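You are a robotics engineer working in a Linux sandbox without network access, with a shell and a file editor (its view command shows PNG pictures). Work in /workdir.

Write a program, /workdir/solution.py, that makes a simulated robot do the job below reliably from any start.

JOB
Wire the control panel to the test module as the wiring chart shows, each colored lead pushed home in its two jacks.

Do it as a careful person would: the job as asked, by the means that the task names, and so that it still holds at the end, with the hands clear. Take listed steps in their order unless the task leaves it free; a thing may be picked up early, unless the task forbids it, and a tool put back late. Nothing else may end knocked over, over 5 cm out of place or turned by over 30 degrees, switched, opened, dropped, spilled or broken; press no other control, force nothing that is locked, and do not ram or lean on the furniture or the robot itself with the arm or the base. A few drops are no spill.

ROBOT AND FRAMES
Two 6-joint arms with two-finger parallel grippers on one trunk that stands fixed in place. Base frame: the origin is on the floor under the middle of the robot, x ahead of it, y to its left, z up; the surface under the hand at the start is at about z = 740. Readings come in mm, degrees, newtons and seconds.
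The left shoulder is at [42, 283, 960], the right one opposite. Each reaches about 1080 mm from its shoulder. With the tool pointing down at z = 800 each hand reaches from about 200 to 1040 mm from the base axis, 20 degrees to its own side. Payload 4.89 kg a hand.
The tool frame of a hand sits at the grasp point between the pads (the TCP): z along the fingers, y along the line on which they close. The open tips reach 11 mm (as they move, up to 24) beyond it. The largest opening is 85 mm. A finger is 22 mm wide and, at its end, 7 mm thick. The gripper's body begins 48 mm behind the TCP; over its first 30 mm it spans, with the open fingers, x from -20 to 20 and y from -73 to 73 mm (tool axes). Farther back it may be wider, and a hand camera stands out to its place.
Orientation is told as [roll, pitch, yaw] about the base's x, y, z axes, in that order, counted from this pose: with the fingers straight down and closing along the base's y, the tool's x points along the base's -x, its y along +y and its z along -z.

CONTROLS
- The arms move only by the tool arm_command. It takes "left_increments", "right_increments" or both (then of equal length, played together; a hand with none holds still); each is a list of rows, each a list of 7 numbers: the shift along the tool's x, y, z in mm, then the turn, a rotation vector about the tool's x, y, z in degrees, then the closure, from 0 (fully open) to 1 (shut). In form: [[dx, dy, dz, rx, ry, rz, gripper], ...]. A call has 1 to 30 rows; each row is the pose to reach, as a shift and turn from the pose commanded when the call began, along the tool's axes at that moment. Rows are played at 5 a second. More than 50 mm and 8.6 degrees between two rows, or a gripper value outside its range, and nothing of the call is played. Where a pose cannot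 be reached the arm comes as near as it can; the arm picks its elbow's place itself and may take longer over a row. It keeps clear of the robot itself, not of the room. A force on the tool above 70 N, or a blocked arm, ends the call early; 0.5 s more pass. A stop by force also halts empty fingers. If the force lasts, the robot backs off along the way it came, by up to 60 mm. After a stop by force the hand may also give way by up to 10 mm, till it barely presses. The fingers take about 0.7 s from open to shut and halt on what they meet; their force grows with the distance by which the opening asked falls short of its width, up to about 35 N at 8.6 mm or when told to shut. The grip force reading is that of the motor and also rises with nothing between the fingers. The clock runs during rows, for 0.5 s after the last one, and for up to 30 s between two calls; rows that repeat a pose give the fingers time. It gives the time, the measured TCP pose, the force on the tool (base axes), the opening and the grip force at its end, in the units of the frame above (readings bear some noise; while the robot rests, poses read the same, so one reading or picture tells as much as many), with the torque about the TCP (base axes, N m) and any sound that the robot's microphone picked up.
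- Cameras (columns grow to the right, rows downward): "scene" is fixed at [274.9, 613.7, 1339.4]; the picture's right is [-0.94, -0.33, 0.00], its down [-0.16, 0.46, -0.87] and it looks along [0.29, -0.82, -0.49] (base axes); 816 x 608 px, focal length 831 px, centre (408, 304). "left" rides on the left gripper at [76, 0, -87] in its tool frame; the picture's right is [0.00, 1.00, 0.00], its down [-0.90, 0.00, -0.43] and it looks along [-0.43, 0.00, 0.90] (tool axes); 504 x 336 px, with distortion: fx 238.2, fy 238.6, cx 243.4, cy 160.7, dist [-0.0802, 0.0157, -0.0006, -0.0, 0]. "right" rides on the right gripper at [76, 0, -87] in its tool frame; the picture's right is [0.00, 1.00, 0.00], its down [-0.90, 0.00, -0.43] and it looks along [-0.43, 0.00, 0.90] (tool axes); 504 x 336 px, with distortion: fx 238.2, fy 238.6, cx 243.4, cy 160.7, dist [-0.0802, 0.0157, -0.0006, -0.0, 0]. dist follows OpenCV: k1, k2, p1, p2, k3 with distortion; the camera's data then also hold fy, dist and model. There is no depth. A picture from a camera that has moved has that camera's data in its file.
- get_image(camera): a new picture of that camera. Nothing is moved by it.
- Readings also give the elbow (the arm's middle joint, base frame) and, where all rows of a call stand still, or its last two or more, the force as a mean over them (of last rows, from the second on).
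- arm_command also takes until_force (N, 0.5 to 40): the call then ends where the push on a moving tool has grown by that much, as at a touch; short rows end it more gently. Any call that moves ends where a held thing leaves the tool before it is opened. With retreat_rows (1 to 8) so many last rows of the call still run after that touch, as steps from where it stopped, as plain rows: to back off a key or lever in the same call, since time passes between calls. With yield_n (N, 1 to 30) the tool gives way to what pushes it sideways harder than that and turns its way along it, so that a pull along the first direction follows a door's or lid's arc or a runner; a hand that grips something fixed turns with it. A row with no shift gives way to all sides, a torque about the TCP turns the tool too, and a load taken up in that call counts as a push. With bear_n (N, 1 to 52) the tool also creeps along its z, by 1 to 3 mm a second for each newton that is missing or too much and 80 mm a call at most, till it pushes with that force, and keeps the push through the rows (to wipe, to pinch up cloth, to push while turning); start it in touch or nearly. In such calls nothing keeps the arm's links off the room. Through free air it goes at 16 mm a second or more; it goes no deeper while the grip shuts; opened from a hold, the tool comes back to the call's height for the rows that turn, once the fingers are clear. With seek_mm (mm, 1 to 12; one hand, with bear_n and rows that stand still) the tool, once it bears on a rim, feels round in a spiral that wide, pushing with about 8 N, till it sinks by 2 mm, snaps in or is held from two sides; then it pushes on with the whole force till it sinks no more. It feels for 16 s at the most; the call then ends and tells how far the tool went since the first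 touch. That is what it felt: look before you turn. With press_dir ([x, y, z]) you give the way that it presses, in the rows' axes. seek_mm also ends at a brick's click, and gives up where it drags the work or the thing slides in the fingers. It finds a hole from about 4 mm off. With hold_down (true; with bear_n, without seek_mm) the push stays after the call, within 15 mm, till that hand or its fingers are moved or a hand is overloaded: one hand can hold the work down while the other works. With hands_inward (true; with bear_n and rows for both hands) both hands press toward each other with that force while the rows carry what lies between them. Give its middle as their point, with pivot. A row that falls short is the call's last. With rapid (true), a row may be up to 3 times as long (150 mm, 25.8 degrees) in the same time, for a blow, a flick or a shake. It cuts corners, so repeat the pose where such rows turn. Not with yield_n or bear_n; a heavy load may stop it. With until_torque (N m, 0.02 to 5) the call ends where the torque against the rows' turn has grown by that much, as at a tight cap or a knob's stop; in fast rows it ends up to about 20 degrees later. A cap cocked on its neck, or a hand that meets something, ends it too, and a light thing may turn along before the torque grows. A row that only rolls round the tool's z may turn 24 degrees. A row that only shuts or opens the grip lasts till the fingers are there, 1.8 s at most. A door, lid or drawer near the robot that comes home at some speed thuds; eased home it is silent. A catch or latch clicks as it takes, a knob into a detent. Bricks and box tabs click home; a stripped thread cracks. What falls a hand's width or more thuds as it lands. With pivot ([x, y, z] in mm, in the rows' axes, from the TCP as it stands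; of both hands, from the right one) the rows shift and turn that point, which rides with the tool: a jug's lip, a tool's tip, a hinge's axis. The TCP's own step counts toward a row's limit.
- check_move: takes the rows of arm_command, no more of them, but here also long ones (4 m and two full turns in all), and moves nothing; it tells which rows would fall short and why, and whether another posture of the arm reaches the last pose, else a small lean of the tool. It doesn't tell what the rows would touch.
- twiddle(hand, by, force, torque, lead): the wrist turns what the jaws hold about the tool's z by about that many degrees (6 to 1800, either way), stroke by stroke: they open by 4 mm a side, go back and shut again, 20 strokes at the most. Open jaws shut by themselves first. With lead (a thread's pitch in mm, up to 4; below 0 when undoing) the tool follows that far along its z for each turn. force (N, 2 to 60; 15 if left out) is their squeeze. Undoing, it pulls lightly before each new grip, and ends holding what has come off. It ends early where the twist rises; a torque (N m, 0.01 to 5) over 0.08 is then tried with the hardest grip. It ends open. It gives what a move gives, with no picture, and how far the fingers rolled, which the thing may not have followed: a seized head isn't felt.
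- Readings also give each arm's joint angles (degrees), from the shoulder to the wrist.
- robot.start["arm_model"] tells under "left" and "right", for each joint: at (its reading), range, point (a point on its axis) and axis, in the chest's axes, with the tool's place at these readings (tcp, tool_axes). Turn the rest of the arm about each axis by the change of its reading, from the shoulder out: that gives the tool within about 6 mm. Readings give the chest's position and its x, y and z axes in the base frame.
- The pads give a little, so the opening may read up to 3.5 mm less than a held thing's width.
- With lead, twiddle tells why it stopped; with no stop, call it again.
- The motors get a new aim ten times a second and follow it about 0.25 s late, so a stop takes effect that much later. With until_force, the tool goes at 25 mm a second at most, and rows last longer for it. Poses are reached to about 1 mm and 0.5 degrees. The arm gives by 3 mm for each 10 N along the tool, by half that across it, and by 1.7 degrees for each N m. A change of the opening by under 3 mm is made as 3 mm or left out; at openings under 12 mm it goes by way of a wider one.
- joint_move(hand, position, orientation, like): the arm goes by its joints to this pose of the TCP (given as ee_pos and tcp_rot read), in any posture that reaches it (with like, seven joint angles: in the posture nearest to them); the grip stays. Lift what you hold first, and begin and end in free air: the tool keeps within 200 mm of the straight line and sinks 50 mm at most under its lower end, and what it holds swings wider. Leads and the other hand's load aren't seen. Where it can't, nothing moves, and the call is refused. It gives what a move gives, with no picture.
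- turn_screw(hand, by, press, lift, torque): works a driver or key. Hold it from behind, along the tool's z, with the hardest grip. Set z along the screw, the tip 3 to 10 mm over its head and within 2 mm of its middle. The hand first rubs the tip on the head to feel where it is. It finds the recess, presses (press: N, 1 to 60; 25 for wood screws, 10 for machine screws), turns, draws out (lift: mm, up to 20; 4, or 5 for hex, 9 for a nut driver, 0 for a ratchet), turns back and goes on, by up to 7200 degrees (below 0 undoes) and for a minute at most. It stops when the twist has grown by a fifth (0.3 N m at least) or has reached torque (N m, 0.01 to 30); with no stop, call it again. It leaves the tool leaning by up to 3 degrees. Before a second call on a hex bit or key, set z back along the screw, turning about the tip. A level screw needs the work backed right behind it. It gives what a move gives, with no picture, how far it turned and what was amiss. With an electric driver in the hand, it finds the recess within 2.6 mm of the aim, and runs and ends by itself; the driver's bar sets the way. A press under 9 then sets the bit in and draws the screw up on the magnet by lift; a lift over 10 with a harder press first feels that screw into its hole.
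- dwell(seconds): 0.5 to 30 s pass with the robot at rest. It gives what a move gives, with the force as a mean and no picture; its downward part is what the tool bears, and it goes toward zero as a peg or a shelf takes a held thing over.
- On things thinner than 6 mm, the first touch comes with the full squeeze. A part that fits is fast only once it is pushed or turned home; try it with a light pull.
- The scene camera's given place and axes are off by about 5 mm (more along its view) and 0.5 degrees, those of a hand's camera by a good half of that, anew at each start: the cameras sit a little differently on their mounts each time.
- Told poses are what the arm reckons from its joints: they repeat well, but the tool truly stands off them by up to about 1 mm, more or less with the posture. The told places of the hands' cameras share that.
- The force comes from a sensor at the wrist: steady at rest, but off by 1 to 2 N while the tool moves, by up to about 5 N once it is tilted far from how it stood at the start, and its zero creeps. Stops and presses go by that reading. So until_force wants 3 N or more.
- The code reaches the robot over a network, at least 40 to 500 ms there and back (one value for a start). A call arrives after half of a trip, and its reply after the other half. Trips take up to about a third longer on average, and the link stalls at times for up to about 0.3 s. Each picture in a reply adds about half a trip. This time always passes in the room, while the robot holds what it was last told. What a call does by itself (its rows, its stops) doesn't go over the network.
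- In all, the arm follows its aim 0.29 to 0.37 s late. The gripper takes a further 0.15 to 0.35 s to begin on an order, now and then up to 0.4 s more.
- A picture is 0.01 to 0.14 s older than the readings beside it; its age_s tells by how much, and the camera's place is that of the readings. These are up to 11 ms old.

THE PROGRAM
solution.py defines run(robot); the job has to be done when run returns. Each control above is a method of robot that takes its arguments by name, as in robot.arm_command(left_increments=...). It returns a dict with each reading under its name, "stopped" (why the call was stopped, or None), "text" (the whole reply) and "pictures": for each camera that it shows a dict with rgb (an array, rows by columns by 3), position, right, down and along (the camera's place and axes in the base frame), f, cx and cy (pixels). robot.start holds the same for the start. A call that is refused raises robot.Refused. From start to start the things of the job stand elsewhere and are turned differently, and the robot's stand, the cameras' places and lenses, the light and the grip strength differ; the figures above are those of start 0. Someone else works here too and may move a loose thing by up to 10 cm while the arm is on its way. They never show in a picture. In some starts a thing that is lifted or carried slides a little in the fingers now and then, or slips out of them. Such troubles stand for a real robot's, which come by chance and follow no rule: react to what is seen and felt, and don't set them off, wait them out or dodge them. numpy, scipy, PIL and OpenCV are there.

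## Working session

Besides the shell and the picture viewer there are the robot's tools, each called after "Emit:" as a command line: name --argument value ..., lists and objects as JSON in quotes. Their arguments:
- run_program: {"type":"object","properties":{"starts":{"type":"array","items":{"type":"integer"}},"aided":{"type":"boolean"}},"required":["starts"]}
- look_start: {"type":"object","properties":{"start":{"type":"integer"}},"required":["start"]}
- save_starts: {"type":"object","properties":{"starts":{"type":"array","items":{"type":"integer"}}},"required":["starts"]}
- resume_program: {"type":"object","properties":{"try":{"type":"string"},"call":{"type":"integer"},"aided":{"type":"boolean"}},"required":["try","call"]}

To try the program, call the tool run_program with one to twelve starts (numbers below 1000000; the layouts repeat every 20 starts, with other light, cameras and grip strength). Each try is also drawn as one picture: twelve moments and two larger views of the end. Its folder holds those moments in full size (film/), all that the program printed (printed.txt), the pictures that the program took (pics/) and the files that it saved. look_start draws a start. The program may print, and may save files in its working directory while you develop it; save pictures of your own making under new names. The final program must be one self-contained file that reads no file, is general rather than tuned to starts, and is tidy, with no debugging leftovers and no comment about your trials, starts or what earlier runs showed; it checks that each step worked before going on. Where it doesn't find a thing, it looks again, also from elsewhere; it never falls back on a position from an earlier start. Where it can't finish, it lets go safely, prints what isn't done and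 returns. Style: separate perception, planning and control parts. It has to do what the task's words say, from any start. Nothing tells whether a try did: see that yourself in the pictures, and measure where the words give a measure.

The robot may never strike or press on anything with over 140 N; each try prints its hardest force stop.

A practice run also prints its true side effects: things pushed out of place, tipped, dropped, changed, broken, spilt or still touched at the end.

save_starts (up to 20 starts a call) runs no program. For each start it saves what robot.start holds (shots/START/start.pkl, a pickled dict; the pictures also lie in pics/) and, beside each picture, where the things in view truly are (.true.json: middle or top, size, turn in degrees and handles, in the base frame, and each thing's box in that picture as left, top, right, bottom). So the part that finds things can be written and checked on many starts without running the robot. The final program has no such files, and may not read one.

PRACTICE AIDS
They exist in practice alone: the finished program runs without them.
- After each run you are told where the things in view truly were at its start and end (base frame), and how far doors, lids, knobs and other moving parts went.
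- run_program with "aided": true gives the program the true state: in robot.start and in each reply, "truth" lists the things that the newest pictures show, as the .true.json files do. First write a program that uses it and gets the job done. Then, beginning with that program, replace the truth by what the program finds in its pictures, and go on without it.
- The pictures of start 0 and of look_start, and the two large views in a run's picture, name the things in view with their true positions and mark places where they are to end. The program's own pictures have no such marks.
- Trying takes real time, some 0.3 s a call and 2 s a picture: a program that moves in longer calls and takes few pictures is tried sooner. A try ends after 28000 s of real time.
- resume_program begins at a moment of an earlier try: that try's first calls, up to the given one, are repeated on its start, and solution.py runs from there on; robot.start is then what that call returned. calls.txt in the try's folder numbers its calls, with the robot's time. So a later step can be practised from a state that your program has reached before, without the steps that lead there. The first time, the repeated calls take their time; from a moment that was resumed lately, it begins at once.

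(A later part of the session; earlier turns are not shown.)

```bash
cd /workdir; cat src/a_head.py src/b_view.py src/e_plugs.py
```

```text
"""Wire the control panel to the test module as the wiring chart shows.

The right hand does the work and carries the only camera that is used.  Lengths are in mm,
angles in degrees, forces in N; places are in the base frame unless said otherwise.
"""
import functools
import itertools
from dataclasses import dataclass

import cv2
import numpy as np
from scipy import ndimage
from scipy.optimize import least_squares
from scipy.spatial.transform import Rotation

# ----------------------------------------------------------------------------------------------
# Dimensions of the things and of the hand
# ----------------------------------------------------------------------------------------------
UP = np.array([0.0, 0.0, 1.0])
NOMINAL_TABLE = 740.0
JACK_HEIGHT = 40.0                  # a jack's axis over the table
RING_RADIUS = 7.0                   # the light ring round a jack
LABEL_RISE = 19.5                   # a label's middle over its jack
BOX_HEIGHT = 70.0                   # the front edge of panel and module
BOX_OVERHANG = 42.0                 # how far a box reaches beyond its outermost jack
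FREE_SIDES = 90.0                   # how far to each side of the boxes the table is free of tall things
CORD_LENGTH = 355.0
CORD_RADIUS = 2.0
BODY_HALF = np.array([13.0, 6.5, 6.5])
TAIL_LENGTH = 11.0                  # the cone between a plug's body and its cord
PIN_LENGTH = {"red": 9.0, "yellow": 9.0, "green": 13.5, "blue": 13.5}
COLOURS = tuple(PIN_LENGTH)

TIP_REACH = 24.0                    # fingertips beyond the TCP at small openings
FINGER_HALF_WIDTH = 11.0
FINGER_THICKNESS = 8.0
FULL_OPENING = 85.0
ARM_REACH = 912.0                   # from the arm's first axis, with the hand pointing down near the table
ARM_GIVE = 0.28                     # mm for each newton on the tool
TOOL_DOWN = np.diag([-1.0, 1.0, -1.0])


def unit(v):
    return np.asarray(v, float) / np.linalg.norm(v)


def turn(yaw=0.0, pitch=0.0, roll=0.0):
    return Rotation.from_euler("xyz", [roll, pitch, yaw], degrees=True).as_matrix()


def heading(v):
    return float(np.degrees(np.arctan2(v[1], v[0])))


def wrap(angle):
    return (angle + 180.0) % 360.0 - 180.0


@dataclass
class Pose:
    """A place and axes (the columns of R)."""
    p: np.ndarray
    R: np.ndarray

    def to_world(self, points):
        return np.asarray(points, float) @ self.R.T + self.p

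    def to_local(self, points):
        return (np.asarray(points, float) - self.p) @ self.R

    def __mul__(self, other):
        return Pose(self.to_world(other.p), self.R @ other.R)

    def inverse(self):
        return Pose(-self.p @ self.R, self.R.T)

    def shifted(self, shift):
        return Pose(self.p + shift, self.R)

    def at_height(self, z):
        return Pose(np.array([self.p[0], self.p[1], z]), self.R)

    def nudged(self, change):
        """This pose after a shift and a turn (six numbers) in its own axes."""
        return self * Pose(np.asarray(change[:3], float),
                           Rotation.from_rotvec(change[3:6], degrees=True).as_matrix())


def level(pose):
    """The same place and heading, without pitch and roll."""
    return Pose(pose.p, turn(heading(pose.R[:, 0])))


def tool_pose(place, yaw=0.0, pitch=0.0):
    return Pose(np.asarray(place, float), turn(yaw, pitch) @ TOOL_DOWN)


# ----------------------------------------------------------------------------------------------
# Perception: pictures
# ----------------------------------------------------------------------------------------------
class View:
    """A picture with its camera; mount_error is the true camera's pose in the told one's axes."""

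    def __init__(self, picture, mount_error=np.zeros(6)):
        self.rgb = np.asarray(picture["rgb"], np.float32)
        self.grey = self.rgb.mean(axis=2)
        u, _, vt = np.linalg.svd(np.array([picture[k] for k in ("right", "down", "along")], float).T)
        self.told = Pose(np.array(picture["position"], float), u @ vt)
        self.camera = self.told.nudged(mount_error)
        self.focal = np.array([picture["f"], picture.get("fy", picture["f"])], float)
        self.centre = np.array([picture["cx"], picture["cy"]], float)
        self.distortion = np.array(picture.get("dist", np.zeros(5)), float)

    def project(self, points, camera=None):
        q = (camera or self.camera).to_local(points)
        depth = np.maximum(q[..., 2], 1.0)
        x, y = np.clip(q[..., 0] / depth, -2, 2), np.clip(q[..., 1] / depth, -2, 2)
        k1, k2, p1, p2, k3 = self.distortion
        r = x * x + y * y
        gain = 1 + r * (k1 + r * (k2 + r * k3))
        bent = np.stack([x * gain + 2 * p1 * x * y + p2 * (r + 2 * x * x),
                         y * gain + 2 * p2 * x * y + p1 * (r + 2 * y * y)], axis=-1)
        return bent * self.focal + self.centre

    def rays(self, pixels):
        matrix = np.array([[self.focal[0], 0, self.centre[0]], [0, self.focal[1], self.centre[1]], [0, 0, 1]])
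        flat = cv2.undistortPoints(np.asarray(pixels, float).reshape(-1, 1, 2), matrix, self.distortion)
        return np.c_[flat.reshape(-1, 2), np.ones(len(flat))] @ self.camera.R.T

    def shows(self, points, margin=0):
        pixels = self.project(points)
        size = np.array(self.grey.shape[::-1])
        return np.all((pixels >= margin) & (pixels <= size - 1 - margin), axis=-1)

    def sample(self, image, points):
        """The values of an image of this view at a 2-D array of points in space; 0 outside it."""
        pixels = self.project(points).astype(np.float32)
        return cv2.remap(image, pixels[..., 0], pixels[..., 1], cv2.INTER_LINEAR)


def plane_grid(origin, across, down, half_width, half_height, step):
    """Points of a rectangle in space, laid out as the rows and columns of a picture."""
    columns = np.arange(-round(half_width / step), round(half_width / step) + 1) * step
    rows = np.arange(-round(half_height / step), round(half_height / step) + 1) * step
    return np.asarray(origin, float) + columns[None, :, None] * across + rows[:, None, None] * down


# Each lead's colour as (log R/G, log B/G), counted from the colour of the table.
LEAD_CHROMA = {"red": (1.0, -0.2), "yellow": (0.32, -1.15), "green": (-0.52, -0.58), "blue": (-0.26, 0.42)}


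def table_colour(view, front):
    """The table's colour just before the boxes; it sets the white balance for the leads' colours."""
    patch = plane_grid(front.to_world([-70, 0, -JACK_HEIGHT]), front.R[:, 1], front.R[:, 0], 190, 55, 3.0)
    return np.median(view.sample(view.rgb, patch)[view.shows(patch)], axis=0)


def chroma_of(view, table):
    logs = np.log(cv2.GaussianBlur(view.rgb, (0, 0), 0.7) / table + 0.03)
    return np.dstack([logs[..., 0] - logs[..., 1], logs[..., 2] - logs[..., 1]])


def colour_maps(view, table):
    """For each lead colour, a picture from 0 to 1 of how much each pixel is of that colour."""
    chroma = chroma_of(view, table)
    length = np.linalg.norm(chroma, axis=2) + 1e-6
    maps = {}
    for colour, typical in LEAD_CHROMA.items():
        along = chroma @ unit(typical)
        strength = np.clip((along / np.linalg.norm(typical) - 0.25) / 0.4, 0, 1)
        off_hue = np.degrees(np.arccos(np.clip(along / length, -1, 1)))
        maps[colour] = (strength * np.clip((38 - off_hue) / 12, 0, 1)).astype(np.float32)
    return maps


# ----------------------------------------------------------------------------------------------
# Perception: the plugs.  A plug's pose sits in the middle of its body, with x toward the pin.
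# ----------------------------------------------------------------------------------------------
BODY_POINTS = np.array([np.multiply(corner, BODY_HALF - 1.8 * (np.arange(3) != full))
                        for corner in itertools.product((-1, 1), repeat=3) for full in range(3)])
TAIL_POINTS = np.array([(x, radius * np.cos(a), radius * np.sin(a))
                        for x, radius in ((-BODY_HALF[0], 4.0), (-BODY_HALF[0] - TAIL_LENGTH, 2.4))
                        for a in np.arange(12) * np.pi / 6])
DISC = cv2.getStructuringElement(cv2.MORPH_ELLIPSE, (5, 5))


@dataclass
class Bench:
    """What stays in place: the jacks from left to right, and the table's colour."""
    jacks: list
    tint: np.ndarray = None

    def __post_init__(self):
        places = np.array([jack.p for jack in self.jacks])
        self.front = Pose(places.mean(axis=0), face_axes(places))
        self.table = self.front.p[2] - JACK_HEIGHT
        self.half_width = np.abs(self.front.to_local(places)[:, 1]).max() + BOX_OVERHANG

    def seat(self, jack, gap=0.0):
        """The pose of a plug in a jack, with a gap between its body and the face."""
        return self.jacks[jack].nudged([-BODY_HALF[0] - gap, 0, 0, 0, 0, 0])


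class LeadView:
    """A view with its maps of the leads' colours; the boxes have colours too and are blanked out."""

    def __init__(self, view, bench):
        self.view = view
        rays = view.rays(np.mgrid[:view.grey.shape[1], :view.grey.shape[0]].T.reshape(-1, 2)) @ bench.front.R
        eye = bench.front.to_local(view.camera.p)
        boxes = np.zeros(len(rays), bool)
        for height in (-JACK_HEIGHT, BOX_HEIGHT - JACK_HEIGHT):
            hits = eye + rays * ((height - eye[2]) / np.minimum(rays[:, 2:], -1e-3))
            boxes |= (hits[:, 0] > -1) & (np.abs(hits[:, 1]) < bench.half_width)
        self.boxes = boxes.reshape(view.grey.shape).astype(np.float32)
        self.maps = {colour: seen * (1 - self.boxes) for colour, seen in colour_maps(view, bench.tint).items()}
        dark = cv2.GaussianBlur(view.grey, (0, 0), 1.0) < 0.3 * bench.tint.mean()
        self.bare = ((np.linalg.norm(chroma_of(view, bench.tint), axis=2) < 0.2) & ~dark).astype(np.float32)
        dark[:int(view.centre[1]) + 15] = False
        fingers = ndimage.binary_opening(dark & (sum(self.maps.values()) < 0.5), iterations=2)
        self.fingers = ndimage.binary_dilation(fingers, iterations=2).astype(np.float32)

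    def cover(self, colour):
        """Where a thing of this colour can't be made out: under other leads and before the boxes."""
        return np.max([self.maps[c] for c in COLOURS if c != colour] + [self.boxes], axis=0)


def plug_outline(view, pose, pixels):
    """How far (in pixels) each pixel lies inside the outline of a plug's body and tail."""
    depths = []
    for points in (BODY_POINTS, TAIL_POINTS):
        shown = view.project(pose.to_world(points))
        hull = shown[cv2.convexHull(shown.astype(np.float32), returnPoints=False).ravel()]
        edges = np.roll(hull, -1, axis=0) - hull
        inward = np.c_[-edges[:, 1], edges[:, 0]] / (np.linalg.norm(edges, axis=1)[:, None] + 1e-9)
        depths.append((pixels @ inward.T - (hull * inward).sum(axis=1)).min(axis=1))
    return np.maximum(*depths)


def pixels_round(view, pose, margin):
    """The pixels in a box round a plug's outline."""
    shown = view.project(pose.to_world(np.r_[BODY_POINTS, TAIL_POINTS]))
    size = np.array(view.grey.shape[::-1])
    low = np.clip(shown.min(axis=0) - margin, 0, size).astype(int)
    high = np.clip(shown.max(axis=0) + margin + 1, 0, size).astype(int)
    return np.mgrid[low[0]:high[0], low[1]:high[1]].reshape(2, -1).T


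@dataclass
class PlugFit:
    pose: Pose
    filled: float       # share of the outline, where not hidden, that has the plug's colour
    misfit: float       # area on which outline and colour disagree, as a share of the outline's
    hidden: float       # share of the outline that is hidden
    tail: float         # share of the tail that has the plug's colour or is hidden
    runs_on: float      # share of the stretch beyond the body that has the plug's colour, as a mere cord would

    @property
    def sound(self):
        return self.filled > 0.68 and self.misfit < 0.42 and self.tail > 0.5

    @property
    def doubt(self):
        return self.misfit + 0.15 * self.hidden + 0.3 * (1 - self.tail) + 0.3 * self.runs_on


def fit_plug(looks, colour, prior, spread, start=None):
    """Fit a plug's outline to its colour in some views; spread is how well the prior is known."""
    others = [ndimage.maximum_filter(look.cover(colour), footprint=DISC) for look in looks]
    change = np.zeros(7)
    if start is not None:
        offset = prior.inverse() * start
        change[:6] = np.r_[offset.p, Rotation.from_matrix(offset.R).as_rotvec(degrees=True)]

    def gather(margin):
        pose, samples = prior.nudged(change), []
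        for look, other in zip(looks, others):
            pixels = pixels_round(look.view, pose, margin)
            neck, end = look.view.project(pose.to_world([[-BODY_HALF[0], 0, 0], [-BODY_HALF[0] - TAIL_LENGTH, 0, 0]]))
            keep = (plug_outline(look.view, pose, pixels) > -margin) & ((pixels - end) @ (neck - end) > 0)
            index = tuple(pixels[keep].T[::-1])
            samples.append((look.view, pixels[keep], look.maps[colour][index], 1 - other[index]))
        return samples

    def drawn(x, view, pixels, softness):
        return 0.5 + 0.5 * np.tanh((plug_outline(view, prior.nudged(x), pixels) + x[6]) / softness)

    def misfit(x, samples, softness):
        errors = [(drawn(x, view, pixels, softness) - seen) * weight for view, pixels, seen, weight in samples]
        return np.concatenate(errors + [x / np.r_[spread, 0.5] * 0.7])

    for margin, softness in ((9, 3.0), (5, 1.5), (4, 1.1)):
        samples = gather(margin)
        change = least_squares(misfit, change, args=(samples, softness), x_scale=[1, 1, 1, 4, 4, 4, 0.5],
                               diff_step=None, xtol=1e-3, ftol=1e-4, max_nfev=20).x
    pose = prior.nudged(change)
    sums = []
    for view, pixels, seen, weight in gather(4):
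        model = drawn(change, view, pixels, 1.1)
        sums.append([model.sum(), weight @ model, weight @ (model * seen), weight @ np.abs(model - seen)])
    outlines, areas, fills, errors = np.array(sums).T
    filled = min(fills.sum() / (areas.sum() + 5), ((fills + 20) / (areas + 20)).min())
    tail = pose.to_world([[(-BODY_HALF[0] - k, 0, 0) for k in np.linspace(4, TAIL_LENGTH + 3, 8)]])
    covered = np.mean([look.view.sample(np.maximum(look.maps[colour], other), tail) for look, other in zip(looks, others)])
    ahead = pose.to_world([[(BODY_HALF[0] + k, y, 0) for y in range(-9, 10)] for k in range(7, 22, 2)])
    runs_on = np.mean([look.view.sample(look.maps[colour], ahead).max(axis=1) > 0.3 for look in looks])
    return PlugFit(pose, filled, errors.sum() / (areas.sum() + 5), 1 - areas.sum() / (outlines.sum() + 1), covered, runs_on)


def plug_template(yaw):
    """Weights that answer to a plug seen from above: its body and tail against what borders them."""
    grid = plane_grid(np.zeros(3), np.array([0, 1.0, 0]), np.array([1.0, 0, 0]), 34, 34, 1.0) @ turn(yaw)
    x, y = grid[..., 0], np.abs(grid[..., 1])
    inside = ((np.abs(x) < 12) & (y < 5.5)) | ((x < 0) & (x > -30) & (y < 2))
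    near = ((np.abs(x) < 16) & (y < 9.5)) | ((x < 0) & (y < 5))
    border = (x < 27) & (x > -28) & (y < 14) & ~near
    return (inside / inside.sum() - 0.8 * border / border.sum()).astype(np.float32)


PLUG_TEMPLATES = {yaw: plug_template(yaw) for yaw in range(-180, 180, 12)}


def spot_plugs(look, colour, middle, half_width, half_depth):
    """Likely poses, best first, of plugs that lie in a level rectangle."""
    points = plane_grid(middle, np.array([0, 1.0, 0]), np.array([1.0, 0, 0]), half_width, half_depth, 1.0)
    own = look.view.sample(look.maps[colour], points)
    evidence = np.maximum(own, 0.5 * look.view.sample(look.cover(colour) - look.boxes, points))
    scores = np.array([cv2.filter2D(evidence, -1, t, borderType=cv2.BORDER_CONSTANT) for t in PLUG_TEMPLATES.values()])
    in_the_open = cv2.blur(look.view.sample(look.bare, points), (61, 61)) > 0.2
    best = scores.max(axis=0) * (cv2.blur(own, (11, 11)) > 0.25) * in_the_open
    peaks = sorted(np.argwhere((best == ndimage.maximum_filter(best, 19)) & (best > 0.42)), key=lambda ij: -best[tuple(ij)])
    yaws = list(PLUG_TEMPLATES)
    return [Pose(points[i, j], turn(yaws[scores[:, i, j].argmax()])) for i, j in peaks[:7]]


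LYING_SPREAD = np.array([10.0, 10.0, 2.0, 6.0, 4.0, 20.0])
CLOSE_SPREAD = np.array([10.0, 10.0, 4.0, 6.0, 8.0, 20.0])
HELD_SPREAD = np.array([4.0, 0.7, 0.1, 1.0, 10.0, 2.0])
SEATED_SPREAD = np.array([6.0, 1.0, 0.1, 1.0, 1.0, 3.0])


def has_cord(look, plug):
    """Whether a thin coloured line, with bare table on both sides, leads away from a plug's tail."""
    radii, along = np.arange(30.0, 100.0, 3.0)[:, None], np.arange(-110.0, 111.0)
    angles = np.clip(along / radii, -2.0, 2.0)
    arcs = level(plug).to_world(np.dstack([-radii * np.cos(angles), radii * np.sin(angles), 0 * angles]))
    bare = ndimage.maximum_filter1d(look.view.sample(look.bare, arcs), 15) > 0.5
    lines = (look.view.sample(sum(look.maps.values()), arcs) > 0.25) & np.roll(bare, 10, 1) & np.roll(bare, -10, 1)
    hits = (lines & (np.abs(angles) < 1.5)).any(axis=1)
    return hits.sum() >= max(4, 0.35 * (hits | look.view.shows(arcs[:, len(along) // 2])).sum())


def is_loose(look, bench, plug, seated):
    """Whether a plug lies on the free part of the table, and isn't just a seated one in the line of sight."""
    x, y, z = bench.front.to_local(plug.p)
    eye = look.view.camera.p
    off_sight = [np.linalg.norm(np.cross(bench.seat(jack, 6).p - eye, unit(plug.p - eye))) for jack in seated]
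    return ((x < -6 or abs(y) > bench.half_width) and abs(y) < bench.half_width + FREE_SIDES and z < -12
            and min(off_sight, default=np.inf) > 20)


def find_plugs(look, bench, colour, seated):
    """Fits of the loose plugs of a colour; seated are the jacks that hold such a plug."""
    middle = bench.front.to_world([-190, 0, BODY_HALF[2] - JACK_HEIGHT])
    found = []
    for guess in spot_plugs(look, colour, middle, bench.half_width + FREE_SIDES + 30, 220):
        both_ways = [guess.nudged([0, 0, 0, 0, 0, yaw]) for yaw in (0, 180) if is_loose(look, bench, guess, seated)]
        fits = [fit_plug([look], colour, prior, LYING_SPREAD) for prior in both_ways if has_cord(look, prior)]
        fits = [fit for fit in fits if fit.sound and is_loose(look, bench, fit.pose, seated)]
        found += sorted(fits, key=lambda fit: fit.doubt)[:1]
    return found


def same_plug(first, second):
    x, y, _ = first.to_local(second.p)
    return abs(x) < 22 and abs(y) < 10


def refind_plug(looks, bench, colour, guess, seated):
    """The pose of the loose plug near a guess, fitted to all the views, or None."""
    guess = level(guess).at_height(bench.table + BODY_HALF[2])
    for prior in [guess] + spot_plugs(looks[-1], colour, guess.p, 50, 50):
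        fit = fit_plug(looks, colour, prior, CLOSE_SPREAD)
        if fit.sound and any(has_cord(look, fit.pose) and is_loose(look, bench, fit.pose, seated) for look in looks):
            return fit.pose
    return None


def seat_gap(look, bench, colour, jack):
    """How far a plug stands out of its jack: infinite if it isn't there, None if it is hidden."""
    fit = fit_plug([look], colour, bench.seat(jack), SEATED_SPREAD)
    DEV('gap', jack=jack, colour=colour, fit=fit)  # DEV
    if fit.hidden > 0.6:
        return None
    return -bench.seat(jack).to_local(fit.pose.p)[0] if fit.filled > 0.6 else np.inf


def free_spot(look, bench, colour, near):
    """The place near a point, away from other leads, that is best for laying a plug down."""
    x, y, _ = bench.front.to_local(near)
    points = plane_grid(bench.front.to_world([-130, y, 15 - JACK_HEIGHT]), bench.front.R[:, 1], bench.front.R[:, 0], 100, 110, 2.0)
    clutter = cv2.blur(look.view.sample(look.cover(colour), points), (25, 35), anchor=(12, 24))
    local = bench.front.to_local(points)
    cost = 10 * clutter + np.hypot(local[..., 0] - x, local[..., 1] - y) / 100
    cost[(local[..., 0] > -70) | (local[..., 0] < -190) | (np.abs(local[..., 1]) > bench.half_width)] = np.inf
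    return points.reshape(-1, 3)[cost.argmin()]


def map_cords(looks, bench, colour, plug):
    """Points along the middle of the cords, and of other plugs, that several views show round a plug.

    Returns the points and their colours.
    """
    flat = plane_grid(level(plug).to_world([-10, 0, 0]), level(plug).R[:, 1], level(plug).R[:, 0], 33, 75, 1.5)
    heights = bench.table + np.arange(CORD_RADIUS, 44, 1.5)
    points = np.concatenate([np.dstack([flat[..., :2], np.full(flat.shape[:2], z)]) for z in heights])
    shape = (len(heights),) + flat.shape[:2]
    masks = []
    for look in looks:
        own = np.zeros(look.view.grey.shape, np.float32)
        pixels = pixels_round(look.view, plug, 3)
        own[tuple(pixels.T[::-1])] = plug_outline(look.view, plug, pixels) > -2.5
        masks.append(own)
    found = []
    for lead in COLOURS:
        seen, hidden = [], []
        for look, own in zip(looks, masks):
            shown = cv2.GaussianBlur(look.maps[lead] * (1 - own * (lead == colour)), (0, 0), 1.0)
            cover = np.max([look.cover(lead), look.fingers, own * (lead == colour)], axis=0)
            seen.append(look.view.sample(shown, points).reshape(shape))
            hidden.append(1 - look.view.sample(1 - cover, points).reshape(shape))
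        seen, hidden = np.array(seen), np.array(hidden)
        agreed = ((seen + hidden).min(axis=0) > 0.4) & ((seen > 0.4).sum(axis=0) >= 2)
        score = agreed * np.maximum(seen, 0.5 * hidden).sum(axis=0)
        weights = np.clip(score - score.max(axis=0) + 0.15, 0, None) * agreed
        best = score.max(axis=0)
        taken = (best > 0) & (best > ndimage.maximum_filter(best, 5) - 0.3)
        middle = np.tensordot(heights, weights, 1)[taken] / weights.sum(axis=0)[taken]
        found.append(np.c_[flat[taken][:, :2], middle])
    return np.concatenate(found), np.repeat(COLOURS, [len(part) for part in found])
```

```bash
cd /workdir; cat src/f_plan.py src/g_arm.py
```

```text
# ----------------------------------------------------------------------------------------------
# Planning: which plug comes next
# ----------------------------------------------------------------------------------------------
@dataclass
class Task:
    colour: str
    plug: Pose
    jack: int


def assign_jacks(bench, colour, plugs, jacks):
    """Pair a lead's loose plugs with its free jacks (left one first) so that the cord makes no loop."""
    if len(plugs) == 2:
        ahead = plugs[0].R[:, 0] + plugs[1].R[:, 0]
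        if np.cross(ahead, plugs[0].p - plugs[1].p)[2] < 0:
            plugs = plugs[::-1]
    elif plugs:
        jacks = sorted(jacks, key=lambda jack: np.linalg.norm(bench.jacks[jack].p - plugs[0].p))
    return [Task(colour, plug, jack) for plug, jack in zip(plugs, jacks)]


def cord_course(first, second):
    """A likely course of the cord between two plugs, seen from above."""
    s = np.linspace(0, 1, 70)[:, None]
    a, b = (plug.to_world([-BODY_HALF[0] - TAIL_LENGTH, 0, 0])[:2] for plug in (first, second))
    for reach in range(20, 300, 8):
        course = ((1 - s) ** 3 * a + 3 * s * (1 - s) ** 2 * (a - reach * first.R[:2, 0])
                  + 3 * s ** 2 * (1 - s) * (b - reach * second.R[:2, 0]) + s ** 3 * b)
        if np.linalg.norm(np.diff(course, axis=0), axis=1).sum() > CORD_LENGTH:
            break
    return course


def next_task(bench, wiring, seated, tasks, waiting):
    """The first step of the order in which the fewest plugs get buried or dragged about.

    waiting gives each jack a rank; plugs of a higher rank wait for the others.
    """
    by_jack = {task.jack: task for task in tasks}

    @functools.cache
    def course(colour, ends_seated):
        ends = [bench.seat(end) if is_seated else by_jack[end].plug
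                for end, is_seated in zip(wiring[colour], ends_seated) if is_seated or end in by_jack]
        return cord_course(*ends) if len(ends) == 2 else None

    @functools.cache
    def burden(jack, own_ends, colour, ends_seated):
        """What one lead, with these of its ends seated, adds to the trouble of moving a plug."""
        task, cord = by_jack[jack], course(colour, ends_seated)
        trouble = sum(10.0 * hand_collides(plug_points(bench.seat(end)), level(task.plug), -5, 26, bench.table + 1, 6)
                      for end, is_seated in zip(wiring[colour], ends_seated) if is_seated)
        if cord is None:
            return trouble
        if colour == task.colour:
            cord = cord[20:] if jack == wiring[colour][0] else cord[:-20]
            if not any(ends_seated):
                other = by_jack[sum(wiring[colour]) - jack].plug
                trouble += (np.linalg.norm(bench.jacks[jack].p - other.p) / 350) ** 4
        elif sum(ends_seated) == 1:
            moved = course(task.colour, own_ends)
            trouble += 0.2 + 0.8 * (moved is not None and np.linalg.norm(cord[:, None] - moved, axis=2).min() < 15)
        distance = np.linalg.norm(cord - task.plug.p[:2], axis=1).min()
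        return trouble + np.exp(-(distance / 30) ** 2) * (1.0 if any(ends_seated) else 0.5)

    def cost(done, jack):
        state = {colour: tuple(end in done for end in ends) for colour, ends in wiring.items()}
        now = sum(burden(jack, state[by_jack[jack].colour], colour, state[colour]) for colour in wiring)
        return now + least_cost(done | {jack})

    @functools.cache
    def least_cost(done):
        return min((cost(done, jack) for jack in by_jack if jack not in done), default=0.0)

    return min(tasks, key=lambda task: (waiting[task.jack], cost(frozenset(seated), task.jack)))


# ----------------------------------------------------------------------------------------------
# Planning: how to take a plug.  The hand points down and the fingers close across the plug.
# ----------------------------------------------------------------------------------------------
@dataclass
class Grasp:
    landing: float      # where, along the plug, the fingers come down
    place: float        # where they close, having pushed the cords on the way aside
    opening: float
    tips: float         # the height of the fingertips in the base frame
    draw: float         # if the body is out of reach: how far to draw the plug out by its cord or its pin
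    cost: float


def plug_points(pose):
    """Points all over a plug, pin included."""
    tail = np.linspace(TAIL_POINTS[:12], TAIL_POINTS[12:], 3).reshape(-1, 3)
    pin = [[x, 0, 2] for x in np.linspace(BODY_HALF[0], BODY_HALF[0] + max(PIN_LENGTH.values()), 5)]
    return pose.to_world(np.r_[BODY_POINTS, BODY_POINTS * [0.6, 1, 1], BODY_POINTS * [0.2, 1, 1], tail, pin])


def fixed_points(bench, seated):
    """Points on the tops of the boxes and on the seated plugs."""
    top = plane_grid(bench.front.to_world([32, 0, BOX_HEIGHT - JACK_HEIGHT]), bench.front.R[:, 1],
                     bench.front.R[:, 0], bench.half_width, 32, 8.0)
    return np.concatenate([top.reshape(-1, 3)] + [plug_points(bench.seat(jack)) for jack in seated])


def hand_collides(points, plug, place, opening, tips, margin):
    """Whether the hand, coming down at a place along a plug, would meet any of the points."""
    x, y, _ = plug.to_local(points).T
    rise = points[:, 2] - tips + margin
    half_length = np.interp(rise, [37, 38], [FINGER_HALF_WIDTH, 20])
    half_width = opening / 2 + np.interp(rise, [0, 37, 44, 45, 67], [FINGER_THICKNESS, 12, 12, 31, 39])
    return bool(np.any((rise > 0) & (np.abs(x - place) < half_length + margin) & (np.abs(y) < half_width + margin)))


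def plan_grasp(bench, plug, cords, own, loose, fixed, reaches, rather_draw):
    """The way to take a plug that keeps clear of what is fixed and disturbs the cords least.

    cords are points on cords, and own marks those of the plug's colour; loose and fixed are points on
    loose plugs and on fixed things; reaches tells whether the arm gets to a place.
    """
    nose_up = plug.R[2, 0] > 0.07
    places = {-9: 0.0, -5: 6.0, -13: 3.0} if nose_up else {-5: 0.0, -1: 3.0, -9: 2.0, -13: 8.0}
    plug = level(plug)
    floor = max(plug.p[2] - BODY_HALF[2] - 1.0, bench.table)
    x, y, _ = plug.to_local(cords).T
    y, height = np.abs(y), cords[:, 2] - floor
    outward = plug.R[:, 0] @ -bench.front.R[:, 0]
    stations = np.arange(-133, 64, 4)
    too_far = np.array([not reaches(plug.to_world([at, 0, 0])) for at in stations])
    options = []
    for opening, lift in itertools.product((26.0, 19.0), (1.5, 5.0)):
        tips = floor + lift
        own_cord = own & (x < -BODY_HALF[0]) & (y < opening / 2 - 1) & (height < 15)
        met = np.clip((height + CORD_RADIUS - lift) / 3, 0, 1) * ~own_cord
        met *= np.clip((opening / 2 + FINGER_THICKNESS + 1 + 0.1 * height - y) / 2, 0, 1)
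        snags = met * (y < BODY_HALF[1]) * (height < 13) * (np.abs(x) > BODY_HALF[0])
        blocked = too_far | [hand_collides(fixed, plug, at, opening, tips, 2.0) for at in stations]

        def way_cost(start, end):
            """What it costs to go along the table: cords are nearly taut when pushed away from the boxes."""
            if blocked[(stations >= min(start, end)) & (stations <= max(start, end))].any():
                return np.inf
            way = np.sign(end - start)
            pushed = np.clip((end - x) * way + FINGER_HALF_WIDTH + 5, 0, None) * ((x - start) * way > 0)
            return 0.1 * abs(end - start) + (met @ pushed) * (0.015 if way * outward > 0.3 else 0.005)

        for landing in range(-65, 44, 4):
            landed_on = 2 * met[np.abs(x - landing) < FINGER_HALF_WIDTH + 2.5].sum()
            base = (opening < 25) + 2 * (lift > 2) + landed_on
            base += sum(dislike * hand_collides(loose, plug, landing, opening, tips, margin)
                        for margin, dislike in ((0.5, 100), (2.0, 25), (4.0, 8)))
            dragged = 3 * snags[(x > min(landing, 0)) & (x < max(landing, 0))].sum()
            for place, dislike in places.items():
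                sweep = 0 if place == landing else 6 + dragged
                options.append(Grasp(landing, place, opening, tips, 0, base + dislike + sweep + way_cost(landing, place)))
            draw = landing + 5 + 8 * np.sign(landing)
            holds = (own_cord & (np.abs(x - landing) < 6)).any() if landing < -36 else landing < -28 or 6 < landing < 20
            if holds and lift < 2 and bench.front.to_local(plug.to_world([draw, 0, 0]))[0] > -230:
                cost = base + landed_on + dragged + (0 if rather_draw else 35) + way_cost(landing, landing + draw)
                options.append(Grasp(landing, landing, opening, tips, draw, cost))
    return min(options, key=lambda grasp: grasp.cost + 40 * (rather_draw and not grasp.draw))


def retreat_before_lift(plug, colour, cords, own, grasp):
    """How far to draw a gripped plug back, so that it doesn't lift a cord on its pin."""
    x, y, _ = level(plug).to_local(cords).T
    tip = BODY_HALF[0] + PIN_LENGTH[colour]
    ahead = (x > min(grasp.landing, grasp.place) - 5 * ~own) & (np.abs(y) < 18) & ~(own & (x < 0) & (np.abs(y) < 12))
    return float(np.clip(tip + 8 - x[ahead].min(initial=np.inf), 4, 60))


def worst_hindrance(bench, wiring, seated, task, cords, colours):
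    """The jack whose plug, once pulled out, would most likely free a buried plug, or None."""
    def hindrance(jack):
        colour = next(colour for colour, jacks in wiring.items() if jack in jacks)
        near = np.linalg.norm(cords[colours == colour, :2] - task.plug.to_world([-10, 0, 0])[:2], axis=1) < 30
        return (colour != task.colour) * near.sum() / np.linalg.norm(bench.seat(jack).p - task.plug.p)

    return max((jack for jack in seated if hindrance(jack) > 0), key=hindrance, default=None)


def plug_in_hand(bench, tool, plug, flip):
    """A lying plug's pose in the frame of the tool that has closed on it, centring it and setting it straight."""
    pitch = -np.degrees(np.arcsin(plug.R[2, 0]))
    place = np.r_[plug.p[:2], max(plug.p[2] - 0.7, bench.table + BODY_HALF[2])] + level(plug).R[:, 0]
    return Pose(tool.to_local(place) * [1, 0, 1], TOOL_DOWN @ turn(flip, pitch if abs(pitch) > 3 else 0.0))


# ----------------------------------------------------------------------------------------------
# Control: the arm
# ----------------------------------------------------------------------------------------------
LIGHT_TOUCH = 4.0


class Arm:
    """Moves one hand to poses in the base frame and keeps its latest readings."""

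    def __init__(self, robot, side):
        self.robot, self.side = robot, side
        self.reply = robot.start
        self.closure = max(0.0, 1.0 - self.opening / FULL_OPENING)
        self.sounds = ""
        self.axis = np.add(robot.start["chest position"], robot.start["arm_model"][side]["point"][0])

    @property
    def pose(self):
        roll, pitch, yaw = self.reply[self.side + "_tcp_rot"]
        return Pose(np.array(self.reply[self.side + "_ee_pos"], float), turn(yaw, pitch, roll) @ TOOL_DOWN)

    @property
    def opening(self):
        return self.reply[self.side + "_grip_width"]

    @property
    def force(self):
        return np.array(self.reply[self.side + "_contact_force"], float)

    def shortfall(self, place):
        """The shift that brings a place within reach."""
        away = (place - self.axis) * [1, 1, 0]
        return -unit(away) * max(0.0, np.linalg.norm(away) - ARM_REACH)

    def reaches(self, place):
        return not self.shortfall(place).any()

    def picture(self):
        return self.robot.get_image(camera=self.side)["pictures"][self.side]

    def move(self, *path, opening=None, guard=None, step=45.0, rest=1):
        """Go straight from pose to pose, stopping at a push of guard newtons. True if not stopped."""
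        if opening is not None:
            self.closure = 1.0 - opening / FULL_OPENING
        poses = []
        for start, end in zip((self.pose,) + path, path):
            leg = start.inverse() * end
            twist = Rotation.from_matrix(leg.R).as_rotvec(degrees=True)
            count = int(np.ceil(max(np.linalg.norm(leg.p) / step, np.linalg.norm(twist) / 7.0, 1.0)))
            poses += [start.nudged(np.r_[leg.p, twist] * k / count) for k in range(1, count + 1)]
        poses += [path[-1] if path else self.pose] * rest
        options = {"until_force": guard} if guard else {}
        return all(self.play(poses[k:k + 30], **options) for k in range(0, len(poses), 30))

    def play(self, poses, **options):
        rows = []
        for pose in poses:
            change = self.pose.inverse() * pose
            row = np.r_[change.p, Rotation.from_matrix(change.R).as_rotvec(degrees=True), self.closure]
            rows.append(np.round(row, 4).tolist())
        try:
            self.reply = self.robot.arm_command(**{self.side + "_increments": rows}, **options)
        except self.robot.Refused as refusal:
            print("A move was refused:", refusal)
            return False
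        self.sounds += str(self.reply.get("heard") or "")
        return not self.reply["stopped"]

    def grip(self, opening):
        self.move(opening=opening, rest=3)

    def press(self, point, force, **options):
        """Push with a force along the x axis of a pose that is given in the tool's frame, then relax."""
        if self.play([self.pose] * 10, bear_n=force, press_dir=point.R[:, 0].tolist(), pivot=point.p.tolist(), **options):
            self.move(self.pose.shifted(ARM_GIVE * self.force))

    def ease_off(self, unloaded):
        """Give way to a cord that pulls on the hand; unloaded is the force that was read without it."""
        pull = (self.force - unloaded) * [1, 1, 0]
        if np.linalg.norm(pull) > 0.8:
            self.move(self.pose.shifted(8 * unit(pull)), guard=LIGHT_TOUCH)

    def rise(self, height):
        """Go straight up without dragging a cord along."""
        unloaded = self.force if np.linalg.norm(self.force) < 2 else np.zeros(3)
        for guard in (LIGHT_TOUCH,) * 4 + (None,):
            if self.pose.p[2] > height - 2 or self.move(self.pose.at_height(height), guard=guard):
                return
            self.ease_off(unloaded)
```

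```bash
cd /workdir; cat src/h_job.py
```

```text
# ----------------------------------------------------------------------------------------------
# Control: the job
# ----------------------------------------------------------------------------------------------
CLEAR_HEIGHT = 112.0                # the TCP over the table where the fingers clear the boxes
CARRY_HEIGHT = 60.0                 # a carried plug over the table
RELEASE_OPENING = 26.0
OVERVIEWS = ([-140, 0, 215], [-220, -130, 190], [-220, 130, 190], [-70, -150, 170], [-70, 130, 170], [-270, 0, 200])
HOME_GAP = 1.8                      # the most that a plug may seem to stand out of its jack
PATIENCE = 4                        # failures after which a plug waits for the others
MOST_ATTEMPTS = 50
PARKING_PLACE = [420, 520, 1080]    # for the left hand


class Setback(Exception):
    """A step didn't work."""


class Job:
    def __init__(self, robot):
        self.arm, self.idle_arm = Arm(robot, "right"), Arm(robot, "left")
        self.mount_error = np.zeros(6)
        self.bench = self.wiring = self.overview = None
        self.seated, self.faulty = set(), set()
        self.failures, self.repairs = [0] * 8, [0] * 8
        self.mirages = []           # (colour, pose) of what looked like a plug only from afar
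        self.held = None            # (colour, pose in the tool's frame) of the plug in the hand

    # --- moving and looking ---
    def go(self, *path, **options):
        if not self.arm.move(*path, **options):
            raise Setback("the arm was stopped on its way")

    def travel(self, pose, opening=None):
        """Go to a pose by way of a height at which the fingers clear the boxes."""
        clear = (self.bench.table if self.bench else NOMINAL_TABLE) + CLEAR_HEIGHT
        if self.arm.pose.p[2] < clear - 12:
            self.arm.rise(clear)
        self.go(*([pose] if pose.p[2] >= clear else [pose.at_height(clear), pose]), opening=opening, rest=2)

    def view(self):
        return View(self.arm.picture(), self.mount_error)

    def look(self):
        return LeadView(self.view(), self.bench)

    def colour_of(self, jack):
        return next(colour for colour, jacks in self.wiring.items() if jack in jacks)

    def seated_ends(self, colour):
        return [jack for jack in self.wiring[colour] if jack in self.seated]

    # --- the survey ---
    def measure_jacks(self):
        """Find the jacks from afar, then measure them closely. Returns the close views."""
        for place in ([490, 0, 960], [520, -90, 950], [520, 90, 950], [430, 0, 980], [560, 0, 980]):
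            self.travel(tool_pose(place, 0, -40), FULL_OPENING)
            rows = find_jack_rows(self.view())
            if rows is None:
                continue
            pictures = []
            for row in rows:
                face = Pose(row.mean(axis=0), face_axes(row))
                for offset, yaw, pitch in (([-30, 25, 95], -25, -5), ([-36, 0, 60], 0, -40), ([-35, -25, 85], 25, -20)):
                    self.go(face * tool_pose(offset, yaw, pitch), rest=2)
                    pictures.append(self.arm.picture())
            if calibration := calibrate(pictures, rows):
                self.bench, self.mount_error = Bench(calibration[0]), calibration[1]
                return [View(picture, self.mount_error) for picture in pictures]
        raise Setback("the jacks weren't found")

    def survey(self):
        views = self.measure_jacks()
        labels = [jack_label(views, jack) for jack in self.bench.jacks]
        front = self.bench.front
        self.travel(front * tool_pose(OVERVIEWS[0], 0, -8))
        self.bench.tint = table_colour(self.view(), front)
        for offset, pitch in (([20, 0, 235], -57), ([-10, 0, 220], -62), ([0, 60, 240], -55), ([0, -60, 240], -55)):
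            self.travel(front * tool_pose(offset, 0, pitch))
            self.wiring = read_chart(self.view(), self.bench.tint, front, labels)
            if self.wiring:
                return
        raise Setback("the chart couldn't be read")

    def find_tasks(self):
        """The loose plugs with their jacks, looking from more places while one is missing or in doubt."""
        free = {colour: [jack for jack in jacks if jack not in self.seated] for colour, jacks in self.wiring.items()}
        found = {colour: [] for colour in COLOURS}

        def doubt(colour, fit):
            return fit.doubt + 0.3 * sum(c == colour and same_plug(fit.pose, pose) for c, pose in self.mirages)

        for offset in OVERVIEWS:
            wanted = [c for c in COLOURS if sum(doubt(c, fit) < 0.3 for fit in found[c]) < len(free[c])]
            if not wanted:
                break
            self.travel(self.bench.front * tool_pose(offset, 0, -8), FULL_OPENING)
            look = self.look()
            if offset is OVERVIEWS[0]:
                self.overview = look
            for colour in wanted:
                fits = found[colour] + find_plugs(look, self.bench, colour, self.seated_ends(colour))
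                fits.sort(key=lambda fit: doubt(colour, fit))
                found[colour] = [fit for k, fit in enumerate(fits) if not any(same_plug(f.pose, fit.pose) for f in fits[:k])]
        plugs = {colour: [fit.pose for fit in found[colour][:len(free[colour])]] for colour in COLOURS}
        return [task for colour in COLOURS for task in assign_jacks(self.bench, colour, plugs[colour], free[colour])]

    # --- taking a plug ---
    def examine(self, task, flip):
        """Three close views of a plug; they give the task the plug's exact pose."""
        looks, plug, front = [], task.plug, self.bench.front
        side = self.bench.half_width + FREE_SIDES
        for offset, opening in (([58, 45, 118], 60), ([18, -45, 118], 60), ([-10, 0, 104], 40)):
            pose = level(plug).at_height(self.bench.table).nudged([0, 0, 0, 0, 0, flip]) * tool_pose(offset)
            place = front.to_world(np.clip(front.to_local(pose.p), [-np.inf, -side, 0], [0, side, np.inf]))
            self.travel(Pose(place + self.arm.shortfall(place), pose.R), opening)
            looks.append(self.look())
            refound = refind_plug(looks, self.bench, task.colour, plug, self.seated_ends(task.colour))
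            plug = refound or plug
        if refound is None:
            self.mirages.append((task.colour, task.plug))
            raise Setback("the plug isn't where it was seen")
        task.plug = plug
        return looks

    def choose_grasp(self, task, others, looks):
        """A grasp and the retreat before lifting. If the plug is buried too deep, another is pulled out."""
        neighbours = [fit_plug(looks, other.colour, other.plug, CLOSE_SPREAD).pose for other in others
                      if np.linalg.norm(other.plug.p - task.plug.p) < 90 and not same_plug(task.plug, other.plug)]
        loose = np.concatenate([np.empty((0, 3))] + [plug_points(plug) for plug in neighbours])
        cords, colours = map_cords(looks, self.bench, task.colour, task.plug)
        own, failures = colours == task.colour, self.failures[task.jack] % PATIENCE
        grasp = plan_grasp(self.bench, task.plug, cords, own, loose, fixed_points(self.bench, self.seated),
                           self.arm.reaches, rather_draw=failures == 2)
        retreat = retreat_before_lift(task.plug, task.colour, cords, own, grasp)
        print('  grasp', (grasp.landing, grasp.place, grasp.opening, round(grasp.tips - self.bench.table, 1)), round(min(grasp.cost, 999), 1), round(retreat))  # DEV
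        DEV('take', task=task, plug=task.plug, cords=cords, own=own, loose=loose, grasp=grasp, seated=set(self.seated))  # DEV
        hindrance = worst_hindrance(self.bench, self.wiring, self.seated, task, cords, colours)
        if hindrance is not None and (grasp.cost > 90 or failures == PATIENCE - 1):
            self.failures[hindrance] = (self.failures[task.jack] // PATIENCE + 2) * PATIENCE
            self.unplug(hindrance)
            raise Setback("another plug had to come out first")
        if grasp.cost == np.inf:
            raise Setback("the plug can't be reached")
        return grasp, retreat

    def take(self, task, others):
        """Grip the plug's body and lift it, or else draw it out to where that can be done."""
        flip = 180 * (task.plug.R[:, 0] @ self.bench.front.R[:, 0] < -0.45)
        grasp, retreat = self.choose_grasp(task, others, self.examine(task, flip))
        plug = task.plug
        lane = level(plug).at_height(grasp.tips + TIP_REACH)

        def at(place, rise=0.0):
            return lane * tool_pose([place, 0, rise], flip)

        self.go(at(grasp.landing, 78), opening=grasp.opening, rest=2)
        unloaded = self.arm.force
        if not self.arm.move(at(grasp.landing), guard=LIGHT_TOUCH, step=10):
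            print('  descent stopped', (self.arm.pose.p - at(grasp.landing).p).round(1))  # DEV
            if self.arm.pose.p[2] - TIP_REACH > plug.p[2] + 0.5:
                raise Setback("the fingers came down on something")
            lane = lane.at_height(self.arm.pose.p[2] + 1.0)
        if grasp.landing != grasp.place:
            self.arm.move(at(grasp.place + 5 * np.sign(grasp.place - grasp.landing)), guard=LIGHT_TOUCH, step=10)
            self.arm.move(at(grasp.place), guard=LIGHT_TOUCH, step=10)
        self.look()  # DEV
        self.arm.grip(0)
        if grasp.draw:
            if not self.arm.move(at(grasp.place + grasp.draw, 2), guard=LIGHT_TOUCH, step=10):
                self.arm.ease_off(unloaded)
            raise Setback("the plug had to be drawn into the open first")
        if not self.holds_body():
            print('  width', self.arm.opening)  # DEV
            if self.arm.opening < 2 * BODY_HALF[1]:
                self.mirages.append((task.colour, plug))
            raise Setback("the fingers don't hold the plug alone")
        self.held = task.colour, plug_in_hand(self.bench, self.arm.pose, plug, flip)
        if not self.arm.move(self.arm.pose.shifted(UP - retreat * lane.R[:, 0]), guard=LIGHT_TOUCH, step=10):
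            self.arm.ease_off(unloaded)
        self.move_plug((self.arm.pose * self.held[1]).at_height(self.bench.table + CARRY_HEIGHT))
        if flip or not -12 < -np.degrees(np.arcsin(plug.R[2, 0])) < 25:
            raise Setback("the plug had to be laid straight first")

    def holds_body(self):
        return abs(self.arm.opening - 2 * BODY_HALF[1]) < 1.8

    def move_plug(self, *path, guard=5.0):
        """Carry the held plug through some poses, giving way if its cord or another goes taut."""
        unloaded = self.arm.force
        if not self.arm.move(*(pose * self.held[1].inverse() for pose in path), guard=guard, step=15):
            self.arm.ease_off(unloaded)
            raise Setback("the plug was held back or lost on its way")

    # --- putting it in ---
    def carry(self, jack):
        """Bring the plug before its jack, and see that it still sits in the fingers as it was taken."""
        self.move_plug(self.bench.seat(jack, 66).at_height(self.bench.table + CARRY_HEIGHT))
        colour, in_hand = self.held
        expected = self.arm.pose * in_hand
        fit = fit_plug([self.look()], colour, expected, HELD_SPREAD)
        d = expected.inverse() * fit.pose  # DEV
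        print('  held', d.p.round(1), Rotation.from_matrix(d.R).as_rotvec(degrees=True).round(1), np.round([fit.filled, fit.misfit, fit.tail], 2), self.arm.opening)  # DEV
        DEV('held', task=dict(colour=colour), held=in_hand, tool=self.arm.pose)  # DEV
        if not (self.holds_body() and fit.sound and abs(expected.to_local(fit.pose.p)[0]) < 3.5):
            raise Setback("the plug has slid in the fingers")

    def insert(self, jack):
        colour, in_hand = self.held
        pin, seat = PIN_LENGTH[colour], functools.partial(self.bench.seat, jack)

        def gap():
            return -seat().to_local((self.arm.pose * in_hand).p)[0]

        self.move_plug(seat(pin + 9).at_height(self.bench.table + CARRY_HEIGHT), seat(pin + 9))
        self.move_plug(seat(pin + 5))
        self.arm.sounds = ""
        self.arm.move(seat(-4) * in_hand.inverse(), guard=LIGHT_TOUCH, step=1.5)
        touch = gap()  # DEV
        self.arm.press(in_hand, 25, seek_mm=5)
        for force in (25, 35):
            if "snap" not in self.arm.sounds and gap() < pin - 1.5 and self.holds_body():
                print('  again', round(gap(), 1))  # DEV
                self.arm.press(in_hand, force, yield_n=2)
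        d = seat().inverse() * (self.arm.pose * in_hand)  # DEV
        print('  push', round(touch, 1), d.p.round(1), Rotation.from_matrix(d.R).as_rotvec(degrees=True).round(1), 'snap' in self.arm.sounds)  # DEV
        if not self.holds_body() or ("snap" not in self.arm.sounds and gap() > 2.0):
            self.withdraw(jack)
            raise Setback("the plug didn't go home")
        self.held = None
        self.seated.add(jack)
        self.arm.grip(RELEASE_OPENING)

    def withdraw(self, jack):
        """Pull the held plug out of a jack, and lift it."""
        outward = -self.bench.jacks[jack].R[:, 0]
        self.arm.move(self.arm.pose.shifted(20 * outward), guard=35, step=4)
        self.arm.move(self.arm.pose.shifted(20 * outward), guard=LIGHT_TOUCH, step=10)
        self.arm.rise(self.arm.pose.p[2] + CARRY_HEIGHT - JACK_HEIGHT)

    # --- plugs that are in ---
    def grip_seated(self, jack):
        """Grip the plug in a jack. True if there is one."""
        tool = self.bench.seat(jack) * tool_pose([-9, 0, TIP_REACH - 4])
        self.travel(tool.at_height(self.bench.table + CLEAR_HEIGHT), RELEASE_OPENING)
        self.arm.move(tool, guard=LIGHT_TOUCH, step=10)
        if self.arm.pose.p[2] > tool.p[2] + 7:
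            raise Setback("a cord keeps the fingers from a seated plug")
        self.arm.grip(0)
        if self.arm.opening < 9:
            self.seated.remove(jack)
        return jack in self.seated

    def press_again(self, jack):
        if self.grip_seated(jack):
            self.arm.press(self.arm.pose.inverse() * self.bench.seat(jack), 25, yield_n=2)
        self.arm.grip(RELEASE_OPENING)

    def unplug(self, jack):
        print('  unplug', jack)  # DEV
        if self.grip_seated(jack):
            self.held = self.colour_of(jack), self.arm.pose.inverse() * self.bench.seat(jack)
            self.seated.remove(jack)
            self.withdraw(jack)
        self.let_go()

    def not_home(self):
        """The jacks whose plugs are seen to be gone, or to stand out, from wherever they can be seen."""
        unsure, faulty = set(self.seated), set()
        for side in (0, -80, 80):
            if not unsure:
                break
            self.travel(self.bench.front * tool_pose([45, side, 125]), FULL_OPENING)
            look = self.look()
            gaps = {jack: seat_gap(look, self.bench, self.colour_of(jack), jack) for jack in unsure}
            unsure -= {jack for jack, gap in gaps.items() if gap is not None and gap < HOME_GAP}
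            faulty |= {jack for jack, gap in gaps.items() if gap is not None}
        if unsure: print('  unsure', {k: gaps[k] and round(float(gaps[k]), 1) for k in unsure})  # DEV
        return faulty & unsure

    def repair(self, jack):
        """Push a plug in again; if that didn't help, a cord is pinched behind it and it has to come out."""
        self.repairs[jack] += 1
        if self.repairs[jack] % 2:
            self.press_again(jack)
        else:
            self.unplug(jack)

    def let_go(self):
        """Lay down the plug that the fingers hold, open them and lift the hand."""
        if self.held and self.arm.opening > 6:
            colour, in_hand = self.held
            plug = self.arm.pose * in_hand
            if plug.p[2] > self.bench.table + 25:
                askew = heading(self.bench.front.R.T @ plug.R[:, 0])
                yaw = heading(-self.arm.pose.R[:, 0]) - np.clip(askew, -100, 100)
                tool = tool_pose(free_spot(self.overview, self.bench, colour, plug.p), yaw).at_height(self.arm.pose.p[2])
                self.arm.move(tool, guard=LIGHT_TOUCH, step=15)
                self.arm.move(self.arm.pose.at_height(self.bench.table + TIP_REACH + 3), guard=LIGHT_TOUCH, step=10)
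        self.held = None
        if self.arm.closure == 1.0:
            self.arm.grip(max(self.arm.opening, 10.0) + 10.0)
        self.arm.rise((self.bench.table if self.bench else NOMINAL_TABLE) + CLEAR_HEIGHT)

    # --- the whole ---
    def wire_next(self):
        tasks = self.find_tasks()
        if not tasks:
            raise Setback("no loose plug was found")
        task = next_task(self.bench, self.wiring, self.seated, tasks, [count // PATIENCE for count in self.failures])
        print(task.colour, task.jack, task.plug.p.round(), round(heading(task.plug.R[:, 0])), len(tasks), self.arm.reply['time_s'])  # DEV
        try:
            self.take(task, [other for other in tasks if other is not task])
            self.carry(task.jack)
            self.insert(task.jack)
        except Setback:
            self.failures[task.jack] += 1
            raise

    def wire(self):
        """Put in plug after plug, seeing each time that those before are still home."""
        for _ in range(MOST_ATTEMPTS):
            try:
                self.faulty = self.not_home()
                if mendable := [jack for jack in self.faulty if self.repairs[jack] < 5]:
                    self.repair(mendable[0])
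                elif len(self.seated) < 8:
                    self.wire_next()
                else:
                    return
            except Setback as setback:
                print("  Setback:", setback)
                self.let_go()

    def report(self):
        left_over = [self.colour_of(jack) for jack in range(8) if jack not in self.seated - self.faulty]
        if left_over:
            print("Not done: these plugs aren't home:", ", ".join(left_over))
        else:
            print("All four leads are plugged in as the chart shows.")


def run(robot):
    job = Job(robot)
    job.idle_arm.move(tool_pose(PARKING_PLACE))
    try:
        job.survey()
    except Setback as setback:
        print(f"Not done: nothing is wired, since {setback}.")
        return
    job.wire()
    job.let_go()
    job.report()
    print('seated', len(job.seated), 'failures', sum(job.failures), job.arm.reply['time_s'])  # DEV
```

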